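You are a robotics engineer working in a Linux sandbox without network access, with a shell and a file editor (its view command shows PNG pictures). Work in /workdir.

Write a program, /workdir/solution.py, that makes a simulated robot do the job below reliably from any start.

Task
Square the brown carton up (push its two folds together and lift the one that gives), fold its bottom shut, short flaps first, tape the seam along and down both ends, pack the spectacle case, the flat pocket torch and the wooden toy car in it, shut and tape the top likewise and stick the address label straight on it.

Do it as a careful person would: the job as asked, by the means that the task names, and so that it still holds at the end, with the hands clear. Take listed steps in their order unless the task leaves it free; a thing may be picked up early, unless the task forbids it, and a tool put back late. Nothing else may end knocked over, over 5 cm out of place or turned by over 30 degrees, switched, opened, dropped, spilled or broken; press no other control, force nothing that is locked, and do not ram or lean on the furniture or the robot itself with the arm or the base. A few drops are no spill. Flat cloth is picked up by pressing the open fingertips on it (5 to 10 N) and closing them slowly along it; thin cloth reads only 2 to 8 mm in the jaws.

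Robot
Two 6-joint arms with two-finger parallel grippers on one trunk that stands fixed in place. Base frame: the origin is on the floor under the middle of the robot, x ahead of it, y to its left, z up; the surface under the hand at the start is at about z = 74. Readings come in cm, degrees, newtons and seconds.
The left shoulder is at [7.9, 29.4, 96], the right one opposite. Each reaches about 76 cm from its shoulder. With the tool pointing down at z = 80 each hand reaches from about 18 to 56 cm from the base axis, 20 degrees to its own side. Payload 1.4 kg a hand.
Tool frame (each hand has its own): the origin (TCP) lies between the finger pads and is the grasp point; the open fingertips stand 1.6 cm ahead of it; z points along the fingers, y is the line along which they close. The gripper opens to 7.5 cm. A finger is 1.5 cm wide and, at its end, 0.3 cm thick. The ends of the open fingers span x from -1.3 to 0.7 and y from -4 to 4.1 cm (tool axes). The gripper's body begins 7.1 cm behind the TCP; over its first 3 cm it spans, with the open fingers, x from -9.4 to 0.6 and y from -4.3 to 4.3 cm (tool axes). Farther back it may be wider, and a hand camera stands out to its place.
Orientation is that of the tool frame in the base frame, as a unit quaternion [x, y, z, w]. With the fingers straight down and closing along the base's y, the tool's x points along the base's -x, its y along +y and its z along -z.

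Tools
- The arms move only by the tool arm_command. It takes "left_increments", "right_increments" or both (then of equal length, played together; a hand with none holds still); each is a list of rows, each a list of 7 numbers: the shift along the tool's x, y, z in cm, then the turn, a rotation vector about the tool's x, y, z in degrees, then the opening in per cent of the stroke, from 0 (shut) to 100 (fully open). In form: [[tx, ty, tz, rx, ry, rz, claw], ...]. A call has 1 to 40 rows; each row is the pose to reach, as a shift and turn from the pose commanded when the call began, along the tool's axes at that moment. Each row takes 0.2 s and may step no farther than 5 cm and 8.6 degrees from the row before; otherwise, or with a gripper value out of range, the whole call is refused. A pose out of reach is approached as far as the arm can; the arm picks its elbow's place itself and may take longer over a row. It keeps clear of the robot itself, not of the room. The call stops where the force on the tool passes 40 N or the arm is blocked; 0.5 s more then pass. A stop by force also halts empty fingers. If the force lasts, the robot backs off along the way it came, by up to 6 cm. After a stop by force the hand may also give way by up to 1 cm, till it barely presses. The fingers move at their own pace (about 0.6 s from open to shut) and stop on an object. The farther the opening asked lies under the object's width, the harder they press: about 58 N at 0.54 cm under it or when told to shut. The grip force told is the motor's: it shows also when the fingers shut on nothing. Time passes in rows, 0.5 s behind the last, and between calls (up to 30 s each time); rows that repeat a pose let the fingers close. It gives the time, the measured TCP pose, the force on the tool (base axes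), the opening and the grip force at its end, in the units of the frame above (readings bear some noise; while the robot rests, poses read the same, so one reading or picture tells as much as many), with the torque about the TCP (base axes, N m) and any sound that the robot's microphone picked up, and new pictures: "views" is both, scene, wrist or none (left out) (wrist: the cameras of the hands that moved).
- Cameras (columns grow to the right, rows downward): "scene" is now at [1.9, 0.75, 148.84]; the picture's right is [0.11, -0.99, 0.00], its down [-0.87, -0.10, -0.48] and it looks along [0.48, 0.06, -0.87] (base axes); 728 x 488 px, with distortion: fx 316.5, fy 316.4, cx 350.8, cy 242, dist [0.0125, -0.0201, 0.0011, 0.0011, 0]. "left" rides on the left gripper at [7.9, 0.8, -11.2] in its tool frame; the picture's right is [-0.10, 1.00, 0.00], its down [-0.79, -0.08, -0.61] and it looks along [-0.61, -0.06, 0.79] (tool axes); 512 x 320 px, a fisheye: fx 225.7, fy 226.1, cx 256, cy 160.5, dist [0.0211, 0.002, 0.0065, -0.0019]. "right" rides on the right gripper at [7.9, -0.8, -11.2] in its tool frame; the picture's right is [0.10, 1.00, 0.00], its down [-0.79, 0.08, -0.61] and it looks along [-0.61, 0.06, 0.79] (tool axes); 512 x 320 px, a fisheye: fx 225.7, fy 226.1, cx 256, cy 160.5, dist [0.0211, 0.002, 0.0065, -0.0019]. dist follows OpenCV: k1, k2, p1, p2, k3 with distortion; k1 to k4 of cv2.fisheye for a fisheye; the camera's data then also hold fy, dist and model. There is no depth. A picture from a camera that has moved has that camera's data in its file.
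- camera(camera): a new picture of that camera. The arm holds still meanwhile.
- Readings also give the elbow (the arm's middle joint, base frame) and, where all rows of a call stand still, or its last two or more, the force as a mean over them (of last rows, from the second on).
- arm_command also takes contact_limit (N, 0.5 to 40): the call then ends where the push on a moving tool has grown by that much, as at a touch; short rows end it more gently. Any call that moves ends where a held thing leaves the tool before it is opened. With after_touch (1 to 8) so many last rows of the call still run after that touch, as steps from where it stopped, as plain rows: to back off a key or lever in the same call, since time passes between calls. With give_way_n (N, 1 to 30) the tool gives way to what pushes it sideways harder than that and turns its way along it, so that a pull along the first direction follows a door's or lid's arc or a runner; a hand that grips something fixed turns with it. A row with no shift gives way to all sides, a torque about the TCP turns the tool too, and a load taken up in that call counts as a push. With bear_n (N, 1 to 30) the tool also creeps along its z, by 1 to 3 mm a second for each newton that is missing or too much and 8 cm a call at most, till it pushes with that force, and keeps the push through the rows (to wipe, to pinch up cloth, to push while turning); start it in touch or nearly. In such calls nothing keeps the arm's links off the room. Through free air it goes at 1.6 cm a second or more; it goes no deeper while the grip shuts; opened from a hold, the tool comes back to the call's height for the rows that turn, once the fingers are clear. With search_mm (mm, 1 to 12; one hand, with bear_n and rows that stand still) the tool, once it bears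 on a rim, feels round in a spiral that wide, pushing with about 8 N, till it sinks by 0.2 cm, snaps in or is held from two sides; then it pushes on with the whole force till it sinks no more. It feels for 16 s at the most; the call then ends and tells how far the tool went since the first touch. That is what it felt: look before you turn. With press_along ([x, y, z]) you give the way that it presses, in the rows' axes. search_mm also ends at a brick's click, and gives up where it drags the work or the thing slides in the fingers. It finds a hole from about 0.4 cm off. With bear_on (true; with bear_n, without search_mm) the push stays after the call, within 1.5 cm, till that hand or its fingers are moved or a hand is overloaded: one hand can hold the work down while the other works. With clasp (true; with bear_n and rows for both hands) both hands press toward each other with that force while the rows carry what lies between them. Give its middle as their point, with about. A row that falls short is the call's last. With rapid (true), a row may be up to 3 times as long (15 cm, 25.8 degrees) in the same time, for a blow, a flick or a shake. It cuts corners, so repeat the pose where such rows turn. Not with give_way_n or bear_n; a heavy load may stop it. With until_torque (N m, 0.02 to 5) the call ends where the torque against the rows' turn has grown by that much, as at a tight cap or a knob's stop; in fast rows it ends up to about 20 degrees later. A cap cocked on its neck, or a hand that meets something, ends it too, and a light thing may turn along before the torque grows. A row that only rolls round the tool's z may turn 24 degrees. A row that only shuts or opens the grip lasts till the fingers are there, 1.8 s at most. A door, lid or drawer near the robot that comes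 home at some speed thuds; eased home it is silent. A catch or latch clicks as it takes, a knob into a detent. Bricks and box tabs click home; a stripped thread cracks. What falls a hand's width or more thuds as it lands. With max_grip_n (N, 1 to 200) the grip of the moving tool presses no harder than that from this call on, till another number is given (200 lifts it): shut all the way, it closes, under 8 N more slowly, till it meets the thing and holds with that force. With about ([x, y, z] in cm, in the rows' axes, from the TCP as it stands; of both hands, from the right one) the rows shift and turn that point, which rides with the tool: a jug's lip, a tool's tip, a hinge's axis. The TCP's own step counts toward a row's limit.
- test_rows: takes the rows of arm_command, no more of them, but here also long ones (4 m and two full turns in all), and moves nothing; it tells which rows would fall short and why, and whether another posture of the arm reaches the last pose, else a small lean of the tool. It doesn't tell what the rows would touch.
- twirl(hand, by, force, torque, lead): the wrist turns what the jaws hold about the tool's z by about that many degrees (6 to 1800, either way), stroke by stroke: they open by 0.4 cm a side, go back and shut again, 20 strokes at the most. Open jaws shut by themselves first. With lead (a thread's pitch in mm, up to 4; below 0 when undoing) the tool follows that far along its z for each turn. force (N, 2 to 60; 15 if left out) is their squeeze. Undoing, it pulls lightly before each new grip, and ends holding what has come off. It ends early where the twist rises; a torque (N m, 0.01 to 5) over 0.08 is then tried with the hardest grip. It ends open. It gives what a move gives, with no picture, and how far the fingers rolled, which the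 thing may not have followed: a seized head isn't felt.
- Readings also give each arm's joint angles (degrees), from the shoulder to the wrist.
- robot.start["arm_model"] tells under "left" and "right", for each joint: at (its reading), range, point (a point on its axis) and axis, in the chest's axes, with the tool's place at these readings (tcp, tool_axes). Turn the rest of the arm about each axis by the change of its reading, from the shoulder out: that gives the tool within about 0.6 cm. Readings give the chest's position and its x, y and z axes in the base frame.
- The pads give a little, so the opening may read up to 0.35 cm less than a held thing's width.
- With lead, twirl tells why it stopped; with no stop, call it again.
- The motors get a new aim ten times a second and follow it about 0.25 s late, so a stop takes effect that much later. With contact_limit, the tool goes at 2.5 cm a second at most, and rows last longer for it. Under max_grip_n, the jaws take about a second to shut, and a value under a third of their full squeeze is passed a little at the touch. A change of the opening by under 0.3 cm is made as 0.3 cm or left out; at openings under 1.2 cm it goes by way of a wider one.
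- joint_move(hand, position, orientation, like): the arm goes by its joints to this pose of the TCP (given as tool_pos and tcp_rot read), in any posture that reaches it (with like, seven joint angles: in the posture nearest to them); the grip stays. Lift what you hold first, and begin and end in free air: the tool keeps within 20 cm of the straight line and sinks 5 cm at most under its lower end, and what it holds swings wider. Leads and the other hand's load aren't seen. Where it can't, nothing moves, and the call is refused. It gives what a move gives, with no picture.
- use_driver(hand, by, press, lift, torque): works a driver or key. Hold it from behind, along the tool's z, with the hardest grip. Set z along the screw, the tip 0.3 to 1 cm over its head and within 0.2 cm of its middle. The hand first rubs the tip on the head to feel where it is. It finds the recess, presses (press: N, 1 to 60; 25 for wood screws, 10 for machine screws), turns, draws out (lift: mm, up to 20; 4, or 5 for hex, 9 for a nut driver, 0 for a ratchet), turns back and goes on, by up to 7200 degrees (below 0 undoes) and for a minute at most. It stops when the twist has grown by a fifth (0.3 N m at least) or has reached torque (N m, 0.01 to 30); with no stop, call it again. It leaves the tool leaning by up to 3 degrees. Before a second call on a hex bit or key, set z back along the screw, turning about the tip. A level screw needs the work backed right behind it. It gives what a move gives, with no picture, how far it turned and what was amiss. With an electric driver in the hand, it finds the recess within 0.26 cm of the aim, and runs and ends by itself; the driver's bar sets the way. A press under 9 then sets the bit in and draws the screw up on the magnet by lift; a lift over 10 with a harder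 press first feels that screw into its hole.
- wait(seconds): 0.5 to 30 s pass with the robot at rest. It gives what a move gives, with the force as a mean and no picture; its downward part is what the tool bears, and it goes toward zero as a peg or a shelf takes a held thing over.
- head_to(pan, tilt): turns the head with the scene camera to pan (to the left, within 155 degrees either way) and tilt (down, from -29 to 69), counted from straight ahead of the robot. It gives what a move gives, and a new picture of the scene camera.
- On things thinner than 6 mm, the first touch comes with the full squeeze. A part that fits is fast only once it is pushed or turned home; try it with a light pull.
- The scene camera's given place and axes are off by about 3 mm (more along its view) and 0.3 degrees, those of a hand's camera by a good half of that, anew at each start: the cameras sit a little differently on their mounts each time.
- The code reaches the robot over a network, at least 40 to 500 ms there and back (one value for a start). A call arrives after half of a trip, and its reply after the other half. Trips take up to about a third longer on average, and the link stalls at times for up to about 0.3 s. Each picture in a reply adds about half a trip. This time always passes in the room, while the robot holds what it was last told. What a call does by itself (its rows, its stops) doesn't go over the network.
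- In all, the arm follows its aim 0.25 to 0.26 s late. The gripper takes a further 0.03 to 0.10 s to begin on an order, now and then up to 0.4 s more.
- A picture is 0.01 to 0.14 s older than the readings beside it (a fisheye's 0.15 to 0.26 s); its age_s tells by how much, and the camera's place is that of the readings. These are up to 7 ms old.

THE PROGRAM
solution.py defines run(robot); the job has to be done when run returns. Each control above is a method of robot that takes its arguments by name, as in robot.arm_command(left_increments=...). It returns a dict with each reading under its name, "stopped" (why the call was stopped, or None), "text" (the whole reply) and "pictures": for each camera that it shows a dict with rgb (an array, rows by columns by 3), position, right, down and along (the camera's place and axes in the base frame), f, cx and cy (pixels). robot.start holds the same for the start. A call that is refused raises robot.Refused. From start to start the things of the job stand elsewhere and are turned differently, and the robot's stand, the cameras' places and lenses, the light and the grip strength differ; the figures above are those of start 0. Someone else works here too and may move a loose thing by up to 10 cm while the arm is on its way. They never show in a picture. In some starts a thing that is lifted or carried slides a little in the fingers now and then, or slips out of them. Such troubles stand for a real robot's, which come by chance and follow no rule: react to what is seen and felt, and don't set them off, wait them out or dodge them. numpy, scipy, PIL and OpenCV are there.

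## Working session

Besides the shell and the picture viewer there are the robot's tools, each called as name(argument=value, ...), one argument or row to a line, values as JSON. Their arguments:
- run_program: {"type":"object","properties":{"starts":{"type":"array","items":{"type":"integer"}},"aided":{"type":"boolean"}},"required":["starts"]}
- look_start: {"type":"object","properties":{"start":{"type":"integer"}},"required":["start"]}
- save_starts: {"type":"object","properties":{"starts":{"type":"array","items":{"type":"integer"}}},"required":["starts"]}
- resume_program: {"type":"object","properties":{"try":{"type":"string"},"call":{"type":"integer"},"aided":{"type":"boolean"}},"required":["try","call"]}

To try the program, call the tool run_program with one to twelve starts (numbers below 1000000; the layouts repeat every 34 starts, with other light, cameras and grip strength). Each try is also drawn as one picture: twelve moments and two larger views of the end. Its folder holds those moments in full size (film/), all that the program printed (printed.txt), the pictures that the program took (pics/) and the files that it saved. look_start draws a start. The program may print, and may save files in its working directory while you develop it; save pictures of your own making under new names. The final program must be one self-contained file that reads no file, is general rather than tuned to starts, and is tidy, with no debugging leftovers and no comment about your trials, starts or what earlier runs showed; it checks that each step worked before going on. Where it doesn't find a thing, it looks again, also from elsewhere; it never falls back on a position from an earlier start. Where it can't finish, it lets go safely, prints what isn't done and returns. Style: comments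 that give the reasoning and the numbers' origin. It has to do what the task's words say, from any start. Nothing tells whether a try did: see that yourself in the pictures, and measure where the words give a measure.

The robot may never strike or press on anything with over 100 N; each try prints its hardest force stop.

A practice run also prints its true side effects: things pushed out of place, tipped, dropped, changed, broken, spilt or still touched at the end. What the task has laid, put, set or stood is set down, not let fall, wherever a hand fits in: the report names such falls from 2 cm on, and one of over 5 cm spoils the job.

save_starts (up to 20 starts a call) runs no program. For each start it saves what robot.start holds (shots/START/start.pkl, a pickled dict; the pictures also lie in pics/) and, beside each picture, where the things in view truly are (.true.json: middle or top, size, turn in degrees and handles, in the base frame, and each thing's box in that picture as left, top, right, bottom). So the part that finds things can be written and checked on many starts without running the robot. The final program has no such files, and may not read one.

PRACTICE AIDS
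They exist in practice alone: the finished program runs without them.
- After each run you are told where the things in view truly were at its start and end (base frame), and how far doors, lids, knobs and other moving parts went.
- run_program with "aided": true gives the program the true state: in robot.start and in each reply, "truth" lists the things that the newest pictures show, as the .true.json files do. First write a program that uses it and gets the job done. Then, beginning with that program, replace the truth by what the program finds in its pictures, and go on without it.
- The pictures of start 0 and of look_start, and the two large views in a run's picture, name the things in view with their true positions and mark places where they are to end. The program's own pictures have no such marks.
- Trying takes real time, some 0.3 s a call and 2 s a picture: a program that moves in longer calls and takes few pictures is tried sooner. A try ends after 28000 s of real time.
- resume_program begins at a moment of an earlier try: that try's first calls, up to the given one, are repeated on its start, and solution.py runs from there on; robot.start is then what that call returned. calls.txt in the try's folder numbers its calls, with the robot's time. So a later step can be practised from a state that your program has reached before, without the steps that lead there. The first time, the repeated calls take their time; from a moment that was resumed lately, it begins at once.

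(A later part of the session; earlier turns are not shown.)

View /workdir/runs/104_start283/film.png

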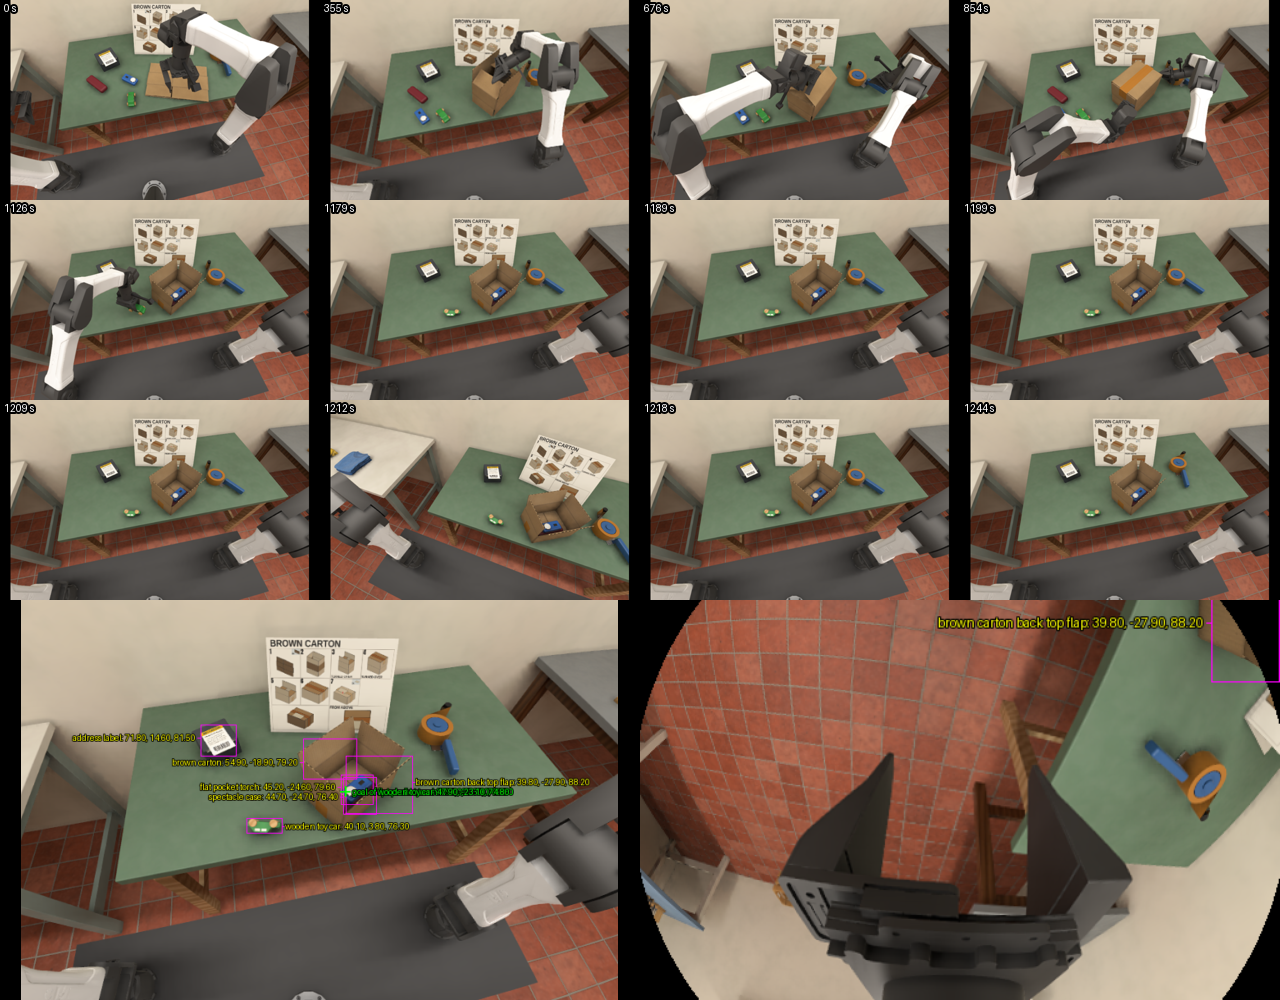

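View /workdir/runs/104_start284/film.png

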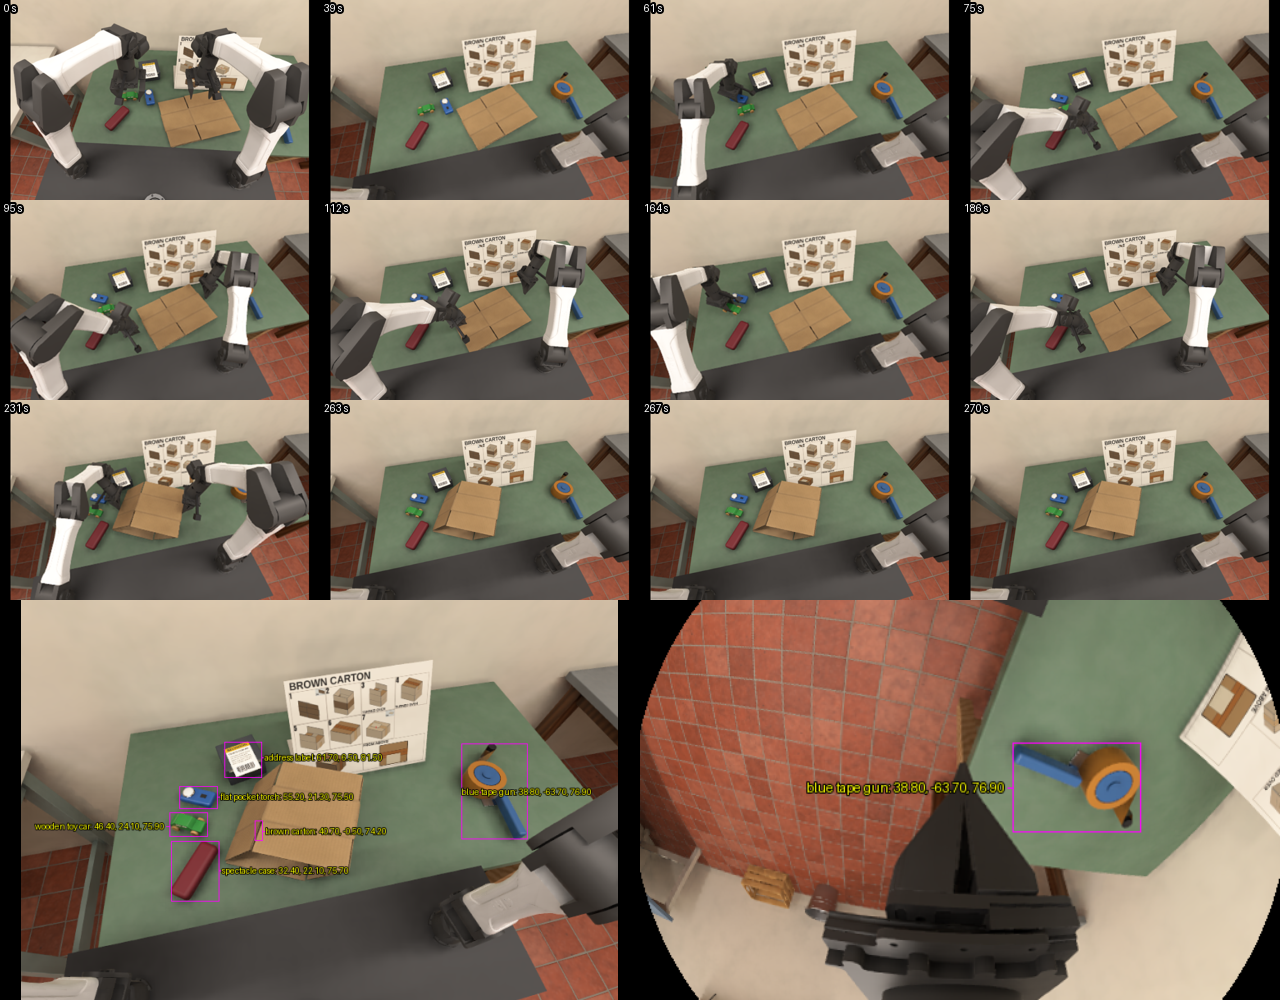

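View /workdir/runs/104_start286/film.png

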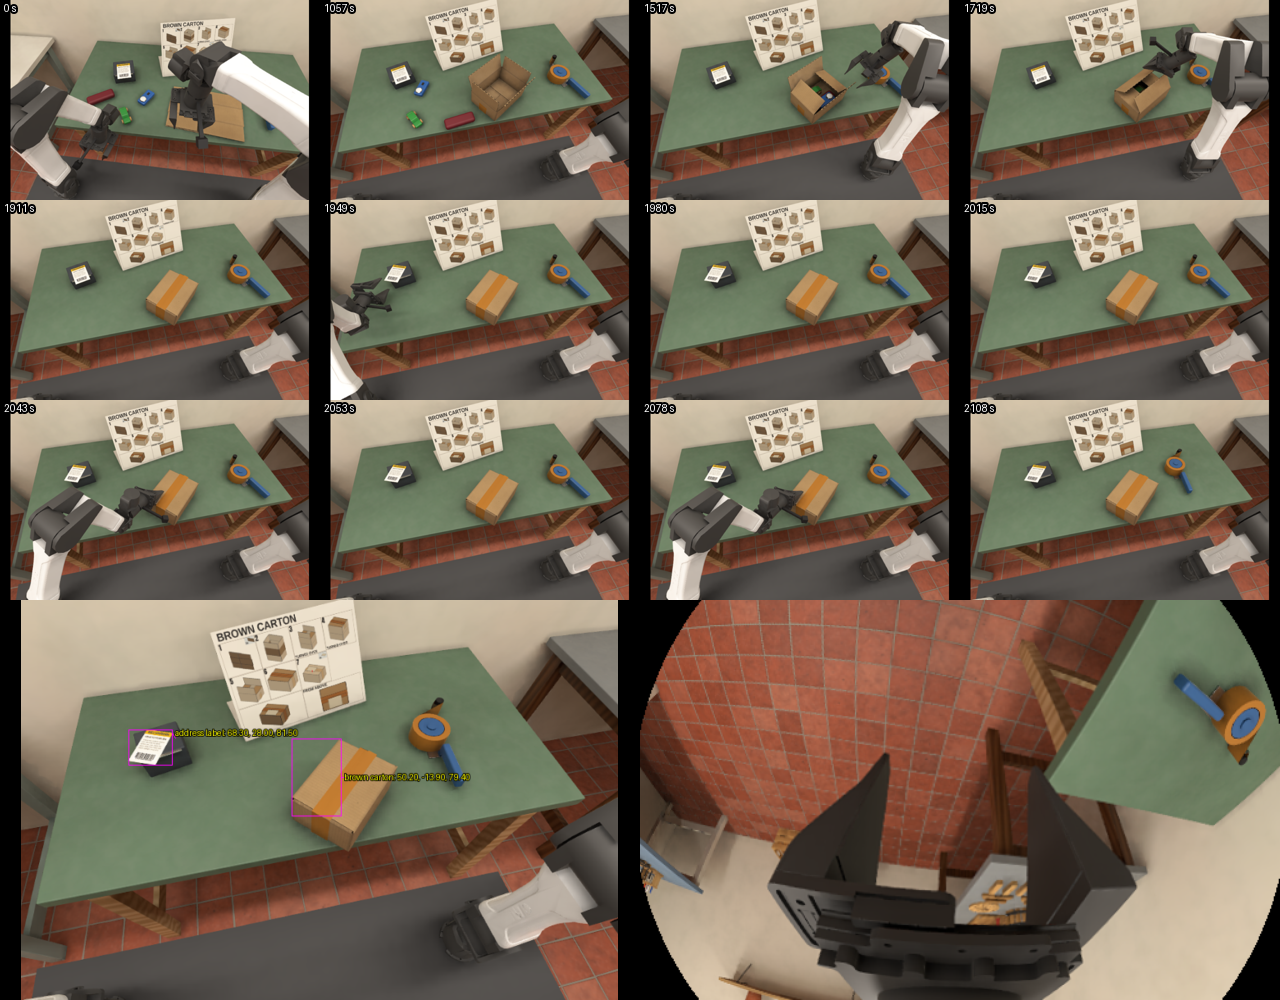

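```bash
cd /workdir && ls && ls runs 2>/dev/null | tail -15; wc -l src/*.py
```

```text
__pycache__
build
last
pics
py
runs
shots
show
solution.py
src
start0
tools
view
102_start281
103_start247
103_start275
103_start277
103_start281
104_start283
104_start284
104_start285
104_start286
104_start287
104_start288
104_start289
104_start290
104_start291
104_start292
   358 src/arms.py
    38 src/base0.py
   142 src/dbg.py
   135 src/dev.py
    22 src/e1.py
    39 src/e10.py
    50 src/e11.py
    48 src/e12.py
    58 src/e13.py
    36 src/e14.py
    45 src/e15.py
    53 src/e16.py
    57 src/e17.py
    50 src/e18.py
    47 src/e19.py
    12 src/e2.py
    54 src/e20.py
    38 src/e21.py
    47 src/e22.py
    64 src/e23.py
    59 src/e24.py
    49 src/e25.py
    40 src/e26.py
    29 src/e3.py
     4 src/e30.py
     8 src/e31.py
     5 src/e32.py
     5 src/e33.py
     6 src/e34.py
    25 src/e35.py
    20 src/e4.py
     3 src/e40.py
     9 src/e41.py
    34 src/e42.py
     3 src/e43.py
     8 src/e44.py
     4 src/e45.py
     3 src/e46.py
    12 src/e47.py
     5 src/e48.py
    26 src/e5.py
     6 src/e50.py
    15 src/e51.py
     8 src/e52.py
    10 src/e53.py
    13 src/e54.py
     7 src/e55.py
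    22 src/e56.py
    23 src/e57.py
    24 src/e58.py
    29 src/e6.py
    17 src/e7.py
    21 src/e8.py
    30 src/e9.py
   223 src/geo.py
     9 src/head.py
   183 src/model.py
   293 src/see.py
   212 src/steps1.py
   457 src/steps2.py
   690 src/steps3.py
   592 src/steps4.py
   241 src/steps5.py
   170 src/steps6.py
    87 src/steps7.py
    34 src/x.py
  5166 total
```

```bash
cd /workdir && cat src/steps6.py src/steps7.py
```

```text
# ---------------------------------------------------------------- the label
LABEL_HELD = vec(-4.3, 0, 0)  # the finger ends 1 cm short of the feeder's lip
LABEL_ASIDE = 3.3  # from the seam, so that the label lies on one flap as on the leaflet


def label_grip(flip, slant, pitch=0):
    """The jaws over and under the end of the label that juts out."""
    return tip_at(LABEL_HELD, rot(Y, pitch) @ frame(heading(slant), y=flip * Z))


def label_place(carton):
    return carton.T @ pose([0, LABEL_ASIDE, HEIGHT / 2 + CARD])


def laying(place, flip, slant, pitch):
    """The hand comes down till the label, drooping head first, has slid out flat. The lower finger stays clear of the top."""
    return [shifted(place @ label_grip(flip, slant, pitch), up * Z) for up in (10, 4, 1.0)]


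def label_plan(job, carton):
    """At the feeder the forearm is low, so it has to keep well clear of the carton."""
    label, place = job.places["label"], label_place(carton)

    def way(flip, slant, taking, pitch):
        T = label @ label_grip(flip, slant, taking)
        peeling = [shifted(T, -4 * label[:3, 0]), shifted(T, 0.6 * Z), shifted(T, 7 * Z + label[:3, 0])]
        return peeling + laying(place, flip, slant, pitch)

    around = job.blocks["label"][:1] + [Block(carton.T, vec(LENGTH, WIDTH, HEIGHT) + 4)]
    return job.choose("left", way, [(1, -1), (0, -15, 15, -30, 30), (0, 10, 20, 30), (20, 26, 32)], opening=[OPEN] * 2 + [0] * 4,
                      cost=lambda flip, slant, taking, pitch: 0.03 * (abs(slant) + taking + pitch - 20), enough=2.0,
                      skip=["label", "carton"], work=[around] * 3 + [carton.blocks()] * 3)


def labelling_place(job):
    """The nearest place for the carton that leaves the left hand room at the feeder."""
    best = (label_plan(job, job.carton).score + 0.5, job.carton.T)
    moves = itertools.product((-8, -6, -4, 0, 4), (-17, -14, -10, -6, 0, 6), (0, -13, -25))
    for x, y, yaw in sorted(moves, key=lambda move: np.linalg.norm(move * vec(1, 1, 0.5)))[1:]:
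        carton = job.carton.moved(vec(x, y, 0), yaw)
        free = min(room(filled(carton.hull()), job.others("carton")), job.inside_edge(corners(carton.hull()[0])) + 4)
        if best[0] < 0 and free > 1.5:
            score = label_plan(job, carton).score
            if score > best[0] and slide_plan(job, carton).score > -1.5:
                best = (score, carton.T)
    return best[1]


def see_label(job, place):
    """Where the label lies on the carton, from its white part between the head and the end that may still be held up."""
    sight = job.look()
    white = ~grown(~grown(sight.mask("grey") & (sight.light > 0.1), 2), 2)
    score = np.where(white, 1.0, np.where(sight.mask("card", "tape"), -1.0, 0.0))
    flat = sight.draw([prism(place @ pose(5 * X), oblong(14, 18), 0, 0)]) > 0

    def solids(x, y, yaw):
        return [prism(place @ pose([x, y, 0], rot(Z, yaw)) @ pose(-0.9 * X), oblong(LABEL[0] - 1.8, LABEL[1]), 0, 0)]

    (x, y, yaw), share, against = sight.fit(score * flat, solids, [(0, y, 0) for y in (-2, 0, 2)], (1.5, 1.5, 8))
    if TRACE or KEEP.get("label"): print("   label %.1f %.1f %.1f" % (x, y, yaw), round(share, 2), round(against, 2), true_label(job))
    return place @ pose([x, y, 0], rot(Z, yaw)) if share > 0.25 and against < 0.1 else None


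def feel_feeder(job, T, forward):
    """The label juts out by only 2.4 cm, and eye and hand together may be as far off. So the lower finger feels for the
    feeder's front, under the lip. Gives the pose with the finger ends 0.8 cm short of that lip, which is as deep."""
    T = job.ahead("left", T)
    gone = 1.8 + OPEN / 2 * abs(T[:3, 1] @ forward) - 0.75 * abs(T[:3, 0] @ forward)
    job.move("left", shifted(T, (gone - 2.3) * forward), step=1)
    tip, force = job.tip("left"), job.force("left")
    farther = (job.feel(["left"], forward, 6, farthest=5.2)["left"] - tip) @ forward - 2.3
    met = farther < 2 or (force - job.force("left")) @ forward >= 6
    if TRACE: print("   feeder %.1f" % farther, met)
    return shifted(T, (farther * met + 0.2) * forward)


@again_if_missed
def take_label(job):
    """Peels the label off its feeder."""
    job.search("label")
    slide_to(job, labelling_place(job), 1.5, 10)
    job.park("right")
    label, plan = job.places["label"], feasible(label_plan(job, job.carton), "reach the label")
    job.opening["left"] = OPEN
    job.travel("left", plan.way[0])
    if job.find("label", job.look()) and differ(job.places["label"], label, 1.2, 6):
        raise Missed("the label has moved")
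    job.settle({"left": plan.way[0]}, turn=True)
    grip = feel_feeder(job, plan.way[1], label[:3, 0])
    for back in np.arange(0, 2.5, 0.6):
        job.move("left", shifted(grip, -back * label[:3, 0]), step=0.7, hold=1)
        job.jaws("left", 0)
        if job.width("left") < 0.15:
            job.label_grip = plan.choice[0], plan.choice[1], plan.choice[3]
            return job.move("left", shifted(job.aim["left"], (plan.way[2] - plan.way[1])[:3, 3]), step=0.8)
        # They have the lip between them. Opened wide, they would pull the sticky label down.
        job.jaws("left", job.width("left") + 0.8)
    job.move("left", shifted(grip, -6 * label[:3, 0]), step=0.7)
    raise Failed("cannot get hold of the label")


def lay_label(job):
    """Holds the label flat on the carton, where it slides freely till it is pressed, and puts it straight by sight."""
    if not job.label_grip or job.find("label", job.look()):
        take_label(job)
    flip, slant, pitch = job.label_grip
    job.load["left"] = Block(inv(label_grip(flip, slant)) @ pose([1, 0, -1.5]), (9, LABEL[1], 3)).balls()
    job.travel("left", laying(label_place(job.carton), flip, slant, pitch)[0], 0.75)
    job.load["left"] = job.load["left"][:0]
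    place = aim = label_place(see_again(job))
    for _ in range(3):
        over, near, low = laying(aim, flip, slant, pitch)
        job.move("left", job.ahead("left", near), step=1.5, turn=4)
        job.move("left", job.ahead("left", low), step=0.7)
        seen = see_label(job, place)
        if seen is None:
            job.move("left", over)
            raise Failed("the label does not show on the carton")
        if not differ(seen, place, 1.2, 2.5):
            break
        job.move("left", job.ahead("left", near), step=1)
        aim = place @ inv(seen) @ aim
    else:
        job.move("left", job.ahead("left", laying(aim, flip, slant, pitch)[2]), step=0.7, turn=3)


def stick_label(job):
    """The right hand presses the label's head on before the left one lets go, and then all of it, from head to tail.
    It dabs, since rubbing drags the carton along, and the left hand steadies the carton by the near flap."""
    if not job.label_laid:
        lay_label(job)
    carton, place = job.carton, label_place(job.carton)
    bounds = [apply(place, [x, y, 0]) for x, y in ((3.5, 0), (5, 2.5), (5, -2.5), (-5, -2.5), (-5, 2.5))]
    dabs = [apply(place, [x, y, 0]) for i, x in enumerate(np.linspace(5.2, -5.2, 17)) for y in [(0,), (2.5, -2.5)][i % 2]]
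    corner = apply(carton.T, [-7.5, -4.5, HEIGHT / 2 + CARD])
    pin = feasible(job.choose("left", lambda pitch, swing: come_down(pointing(corner, pitch, bearing(carton.seam) + swing)),
                              [(25, 35, 45), (-15, 0, 15, 30)], opening=0, skip=["carton"], work=[carton.blocks()] * 2,
                              cost=lambda pitch, swing: 0.03 * abs(pitch - 35) + 0.02 * abs(swing), enough=2.0),
                   "hold the carton").way

    def way(*slope):
        return [pointing(p, *slope) for p in [bounds[0] + 5 * Z, *bounds]]

    mates = [job.body("left")] * 2 + job.shapes("left", pin[1:], 0) * (len(bounds) - 1)
    plan = feasible(job.choose("right", way, [(80, 70, 60, 50), range(-60, 101, 20), (0, 90, -90, 180)], opening=0,
                               cost=lambda pitch, azimuth, roll: 0.02 * (80 - pitch), enough=2.5, mates=mates,
                               skip=["carton"], work=[carton.blocks()] * len(mates)), "press the label on")
    job.opening["right"] = 0
    job.travel("right", plan.way[0])
    job.move("right", job.ahead("right", shifted(plan.way[1], 1.5 * Z)), step=1)
    job.feel(["right"], -Z, 4, 0.25)
    if job.label_grip:
        job.label_grip, job.label_laid = None, True
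        job.jaws("left", 1.2)
        job.move("left", *[shifted(job.aim["left"], -back * place[:3, 0] + up * Z) for back, up in ((4, 0.4), (7, 5))], step=1)
    job.opening["left"] = 0
    job.travel("left", pin[0])
    job.press("left", pin[1], -18 * Z)
    pressed = shifted(job.aim["right"], -bounds[0])
    job.move("right", shifted(job.aim["right"], 1.2 * Z))
    job.move("right", *[shifted(pressed, p + up * Z) for p in dabs for up in (1.2, 1.2, 0.4, -0.3, -0.3, 1.2)])
    job.move("right", shifted(job.aim["right"], 5 * Z))
    job.move("left", pin[0], step=1.2)
    job.park(*HANDS)
    place = label_place(see_again(job))
    seen = see_label(job, place)
    if seen is None or differ(seen, place, 3, 5):
        raise Failed("the label is not straight on the carton")


# ---------------------------------------------------------------- the job
def survey(job):
    job.search(*KINDS)
    job.bench = choose_bench(job)


def form_carton(job):
    if "carton" in job.places:
        square_up(job)
    job.park("right")
    stand_up(job)
    set_square(job)


def drop_flap(job, hand):
    """Opens a pinch on a flap, which springs back halfway. A finger may be under it, so the jaws open only a little."""
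    carton = job.carton
    if carton and carton.upper:
        k = min(range(4), key=lambda k: math.dist(job.tip(hand), carton.on_flap(k, carton.upper[k], FLAP / 2)))
        job.carton = carton.folded(k, carton.upper[k] / 2)
    job.jaws(hand, 2.0)


def free_hands(job):
    """Lets go of the carton, takes the hands away and lays down what they hold. A label stays in the fingers."""
    for hand in HANDS:
        with contextlib.suppress(Stopped):
            if hand in job.held:
                job.move(hand, shifted(job.at(hand), 3 * Z), step=1.2)
            elif job.pinching(hand):
                drop_flap(job, hand)
    for hand in sorted(HANDS, key=lambda h: h in job.held):
        if room(job.body(hand), job.others()) < 0:
            job.back_off(hand)
        if hand in job.held:
            give_up(job, hand)
        job.park(hand)


def take_stock(job):
    """Looks again for all that can have moved."""
    job.reserve()
    if "carton" in job.places:
        has_opened(job)
    elif job.carton.lower is None and job.carton.upper is not None and not job.packed and max(job.carton.upper) < 20:
        upright = at_bench(job, job.carton, 90)
        yaw = bearing(job.carton.seam) - bearing(upright.seam)
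        upright = upright.moved((job.carton.middle - upright.middle) * (1, 1, 0), yaw)
        see_which(job, upright, upright.but(T=turned(upright.T, upright.seam, 90, upright.middle)).resting())
    elif job.carton.upper and job.carton.upper[3] > 20:
        see_long_flaps(job)
    else:
        see_again(job, 20 * job.carton.soft)
    job.search(*[name for name in LOOSE if name not in job.packed])


STEPS = [("find the things", survey), ("square the carton up", form_carton),
         ("fold the bottom shut", shut_end), ("tape the bottom", tape_seam),
         ("turn the carton over", turn_over), ("pack the goods", pack),
         ("fold the top shut", shut_end), ("tape the top", tape_seam),
         ("stick the label on", stick_label)]


def attempt(job, step, tries=5):
    """A step goes on from the state that it finds. So after any trouble it is begun again, with free hands and a new look."""
    for again in range(tries):
        try:
            if again and job.bench is not None:
                free_hands(job)
                take_stock(job)
            step(job)
            return True
        except Exception as trouble:
            print("Trouble:", trouble)
            if TRACE: where(trouble)
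    return False


def do_job(job):
    undone = [what for what, _ in itertools.dropwhile(lambda entry: attempt(job, entry[1]), STEPS)]
    attempt(job, free_hands)
    if job.gun_home is not None and not attempt(job, return_gun):
        undone.append("lay the tape gun back")
    attempt(job, free_hands)
    print("Not done: " + "; ".join(undone) if undone else "The carton is packed, taped and labelled.")
```

```bash
cd /workdir && cat src/see.py | sed -n 95,293p
```

```text
        start = np.asarray(max(starts, key=lambda p: score[self.draw(solids(*p)) > 0].sum()), float)
        window = cv2.boundingRect(grown(self.draw(solids(*start)), 25).astype(np.uint8))
        x, y, w, h = window
        if not w:
            return start, 0.0, 1.0
        zoom = 3 if w * h < 12000 else 2
        fine = cv2.resize(score[y:y + h, x:x + w], None, fx=zoom, fy=zoom)

        def loss(p):
            inside = self.draw(solids(*p), window, zoom)
            return 5 * np.sum(((p - start) / spread) ** 2) - cv2.mean(fine, inside)[0] * cv2.countNonZero(inside) / zoom**2

        best = start
        for size in (1, -0.5, 0.25):
            simplex = np.vstack([best, best + np.diag(spread * size)])
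            options = dict(initial_simplex=simplex, xatol=0.05, fatol=0.5, maxfev=70 * len(start))
            best = minimize(loss, best, method="Nelder-Mead", options=options).x
        inside = fine[self.draw(solids(*best), window, zoom) > 0]
        return (best, np.mean(inside > 0.5), np.mean(inside < -0.5)) if len(inside) else (start, 0.0, 1.0)

    def search(self, score, solids, seeds, yaws, least, long=False):
        """The pose on the table of a thing whose solids(pose) lie round one of the seeds, or None.

        A hand is tilted by some degrees against its reading. To its camera the table then seems tilted, which would
        misplace a long thing by 3 cm if it were not fitted too.
        """
        def seen(x, y, yaw, *tilt):
            T = lying(x, y, yaw)
            return solids(pose(self.tcp, from_rotvec([*tilt, 0])) @ shifted(T, -self.tcp) if tilt else T)

        count = 5 if long and self.fisheye else 3
        # The seed of a long thing is off if the picture's edge cuts it.
        shifts = (0, -2.5, 2.5) if long else (0,)
        for p in seeds:
            starts = [(p[0] + x, p[1] + y, yaw, 0, 0)[:count] for x in shifts for y in shifts for yaw in yaws]
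            found, share, against = self.fit(score, seen, starts, (2, 2, 12, 3, 3)[:count])
            if share > least and against < max(0.12, 0.25 * share):
                return lying(*found[:3])
        return None

    def dark_line(self, T, length, piece, ground):
        """The sharpest dark line that runs along x within 3 cm of the origin of T, with such ground on both sides.
        Gives its y, and by how much the best piece of it is darker."""
        xs, ys = np.arange(-length / 2, length / 2, 0.25), np.arange(-3.8, 3.8, 0.1)
        px = self.project(apply(T, [[x, y, 0] for x in xs for y in ys])).reshape(len(xs), len(ys), 2).astype(np.float32)
        light, ground = (cv2.remap(image.astype(np.float32), px, None, cv2.INTER_LINEAR) for image in (self.light, ground))
        depth = (np.minimum(light[:, :-16], light[:, 16:]) - light[:, 8:-8]) * (ground[:, :-16] * ground[:, 16:] > 0.99)
        depth = cv2.blur(depth, (3, 4 * piece), borderType=cv2.BORDER_CONSTANT).max(0)
        return ys[8 + depth.argmax()], depth.max()

    def table(self):
        """The outline of the table top in the base frame."""
        solid = cv2.morphologyEx(self.mask("table").astype(np.uint8), cv2.MORPH_OPEN, np.ones((7, 7)))
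        hull = cv2.convexHull(cv2.findNonZero(solid))
        return cv2.convexHull(self.on_plane(hull[:, 0], TABLE * Z)[:, :2].astype(np.float32))


# The things to pack: colour and size.
GOODS = {"spectacle case": ("red", (14.8, 5.2, 3.4)), "wooden toy car": ("lime", (9.6, 4.9, 3.8)),
         "flat pocket torch": ("blue", (10.0, 5.0, 3.0))}


def good_solids(name, T):
    length, width, height = GOODS[name][1]
    if name == "wooden toy car":  # a low body between the wheels, with a cabin on it
        return [prism(T, oblong(9.2, 3.2), 1.0, 2.3), prism(T, oblong(3.4, 2.8), 2.3, height - 0.2)]
    return [prism(T, oblong(length, width, 0.7), 0.4, height - 0.4)]


def find_good(name, sight, allowed):
    """A car that has fallen on its side is narrower and taller, and its wooden wheels cover much of its paint."""
    paint = sight.mask(GOODS[name][0]) & allowed
    ways = [(paint, partial(good_solids, name))]
    if name == "wooden toy car":
        wheels = sight.mask("card", "tape") & allowed & grown(paint, 25 if sight.fisheye else 9)
        ways.append((paint | wheels, lambda T: [prism(T, oblong(8.4, 2.2), 0.8, 4.2)]))
    for mask, solids in ways:
        # The highlights, which are as pale as the table, and the torch's lens are filled in.
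        own = binary_fill_holes(~grown(~grown(mask, 3), 3))
        seeds = sight.blobs(own, TABLE + 2, 12)
        T = sight.search(own * 1.0 - (sight.mask("table") & ~own), solids, seeds, range(0, 180, 15), 0.45)
        if T is not None and paint[sight.draw(solids(T)) > 0].mean() > 0.2:
            return T
    return None


# The tape gun's frame has its origin in the roller, x from the handle toward the roller, y to the side
# of the roll, and z along the roller. Sizes from the pictures.
ROLLER, ROLL, ROLL_RADIUS, HANDLE_Y, GUN_HALF = 1.2, vec(-10.45, 5.75, 0), 5.3, 3.2, 2.9
GUN_WEIGHT, GUN_MIDDLE = 4.5, vec(-13, 4.5, 0)


def gun_solids(G):
    handle = [(x - 23.05, y + HANDLE_Y) for x, y in oblong(13.1, 2.2)]
    return [prism(G, circle(*ROLL[:2], ROLL_RADIUS), -2.45, 2.45), prism(G, handle, -1.6, 1.6)]


def on_back(G):
    return G[2, 2] < 0


def gun_blocks(G):
    return [Block(G @ pose([-8, 5, 0]), (18, 12.5, 5.8)), Block(G @ pose([-23, HANDLE_Y, 0]), (13, 2.4, 3.4))]


def find_gun(sight, allowed, back=None):
    """A strip of tape has the roll's colour too, so the blue handle has to show. A gun that has fallen may lie on its
    back, where a grey plate covers most of the roll and of its blue hub. A hand's camera sees the hub too flat to tell
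    that, so there back says how the gun lies."""
    blue, plate = sight.mask("blue") & allowed, sight.mask("grey") & (sight.light > -0.7)
    own = sight.mask("tape") & allowed | blue
    from_roll, from_handle = pose(GUN_HALF * Z - ROLL), pose(GUN_HALF * Z, rot(X, 180)) @ pose([23, -HANDLE_Y, 0])
    ways = [(from_roll, own, sight.blobs(own & ~blue, TABLE + 4, 15), 0.6),
            (from_handle, own | plate & allowed, sight.blobs(blue, TABLE + 2, 15), 0.45)]
    for from_seed, mask, seeds, least in ways:
        score = mask * 1.0 - sight.mask("table")
        for seed in seeds:
            T = sight.search(score, lambda T: gun_solids(T @ from_seed), [seed], range(0, 360, 10), least, True)
            if T is None:
                continue
            G = T @ from_seed
            handle = sight.draw(gun_solids(G)[1:]) > 0
            hub = sight.draw([prism(shifted(G, 2.6 * Z), circle(*ROLL[:2], 2.5), 0, 0)]) > 0
            covered = hub.any() and plate[hub].mean() > max(0.3, blue[hub].mean() - 0.2)
            if blue[handle].sum() >= 0.2 * handle.sum() and on_back(G) == (back if sight.fisheye else covered):
                return G
    return None


def flat_solids(T):
    return [prism(T, oblong(LENGTH + WIDTH, HEIGHT + 2 * FLAP - 0.3), 0.1, 1.1)]


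def find_flat_carton(sight, allowed):
    """The middle of the flat carton, with x along its walls toward the robot's right."""
    own = sight.mask("card") & allowed
    seeds = sight.blobs(own, TABLE + 1, 300)
    return sight.search(own * 1.0 - sight.mask("table"), flat_solids, seeds, range(-170, -9, 10), 0.5)


# The label, with x toward its yellow head, lies on top of its feeder and juts out at the other end.
LABEL, FEEDER = (11.4, 7.6), (11.8, 12.0, 7.5)


def label_solids(T):
    return [prism(T, oblong(*LABEL), 0, 0)]


def feeder_blocks(label):
    return [Block(label @ pose([2.6, 0, -FEEDER[2] / 2]), FEEDER), Block(label, vec(*LABEL, 0) + 1)]


def find_label(sight, allowed):
    z = TABLE + FEEDER[2]
    white = sight.mask("grey") & (sight.light > 0.15) & allowed
    head = sight.mask("tape") & grown(white, 6)
    # Closing the mask fills the print in.
    own = ~grown(~grown(white | head, 3), 3)
    for p in sight.blobs(head, z, 2):
        def solids(T):
            return [prism(T @ pose([-4.7, 0, 0]), oblong(*LABEL), FEEDER[2], FEEDER[2])]
        T = sight.search(own * 2.0 - 1, solids, [p], range(0, 360, 10), 0.85)
        if T is not None:
            return T @ pose([-4.7, 0, FEEDER[2]])
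    return None


# The leaflet stands like a roof, with x pointing away from the robot: its width, front foot, ridge and back foot.
LEAFLET, FOOT, RIDGE, BACK = 42.0, vec(-10.4, 0, 0), vec(5.3, 0, 26.5), vec(8.9, 0, 0)


def leaflet_solids(T):
    return [apply(T, [p + side * LEAFLET / 2 * Y for side in (-1, 1) for p in (FOOT, RIDGE, BACK)])]


def leaflet_blocks(T):
    return [Block(T @ pose((p + RIDGE) / 2, frame(RIDGE - p, y=Y)), (0.6, LEAFLET, np.linalg.norm(RIDGE - p)))
            for p in (FOOT, BACK)]


def find_leaflet(sight, allowed):
    own = (sight.mask("grey") & (sight.light > 0.1) | sight.mask("card", "tape")) & allowed
    seeds = sight.blobs(own, TABLE + 3, 150)
    return sight.search(own * 1.0 - sight.mask("table"), leaflet_solids, seeds, range(-40, 41, 10), 0.1)


def upright_blocks(size, T):
    return [Block(T @ pose(size[2] / 2 * Z), size)]


# For each thing: how it is found, its outline for the cameras and its room for the arms. They are looked
# for in this order, since the later ones share colours with the earlier ones.
Kind = namedtuple("Kind", "find solids blocks")
KINDS = {"carton": Kind(find_flat_carton, flat_solids, partial(upright_blocks, (LENGTH + WIDTH, HEIGHT + 2 * FLAP, 1.2))),
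         "tape gun": Kind(find_gun, gun_solids, gun_blocks),
         **{name: Kind(partial(find_good, name), partial(good_solids, name), partial(upright_blocks, size))
            for name, (_, size) in GOODS.items()},
         "leaflet": Kind(find_leaflet, leaflet_solids, leaflet_blocks),
         "label": Kind(find_label, label_solids, feeder_blocks)}
```

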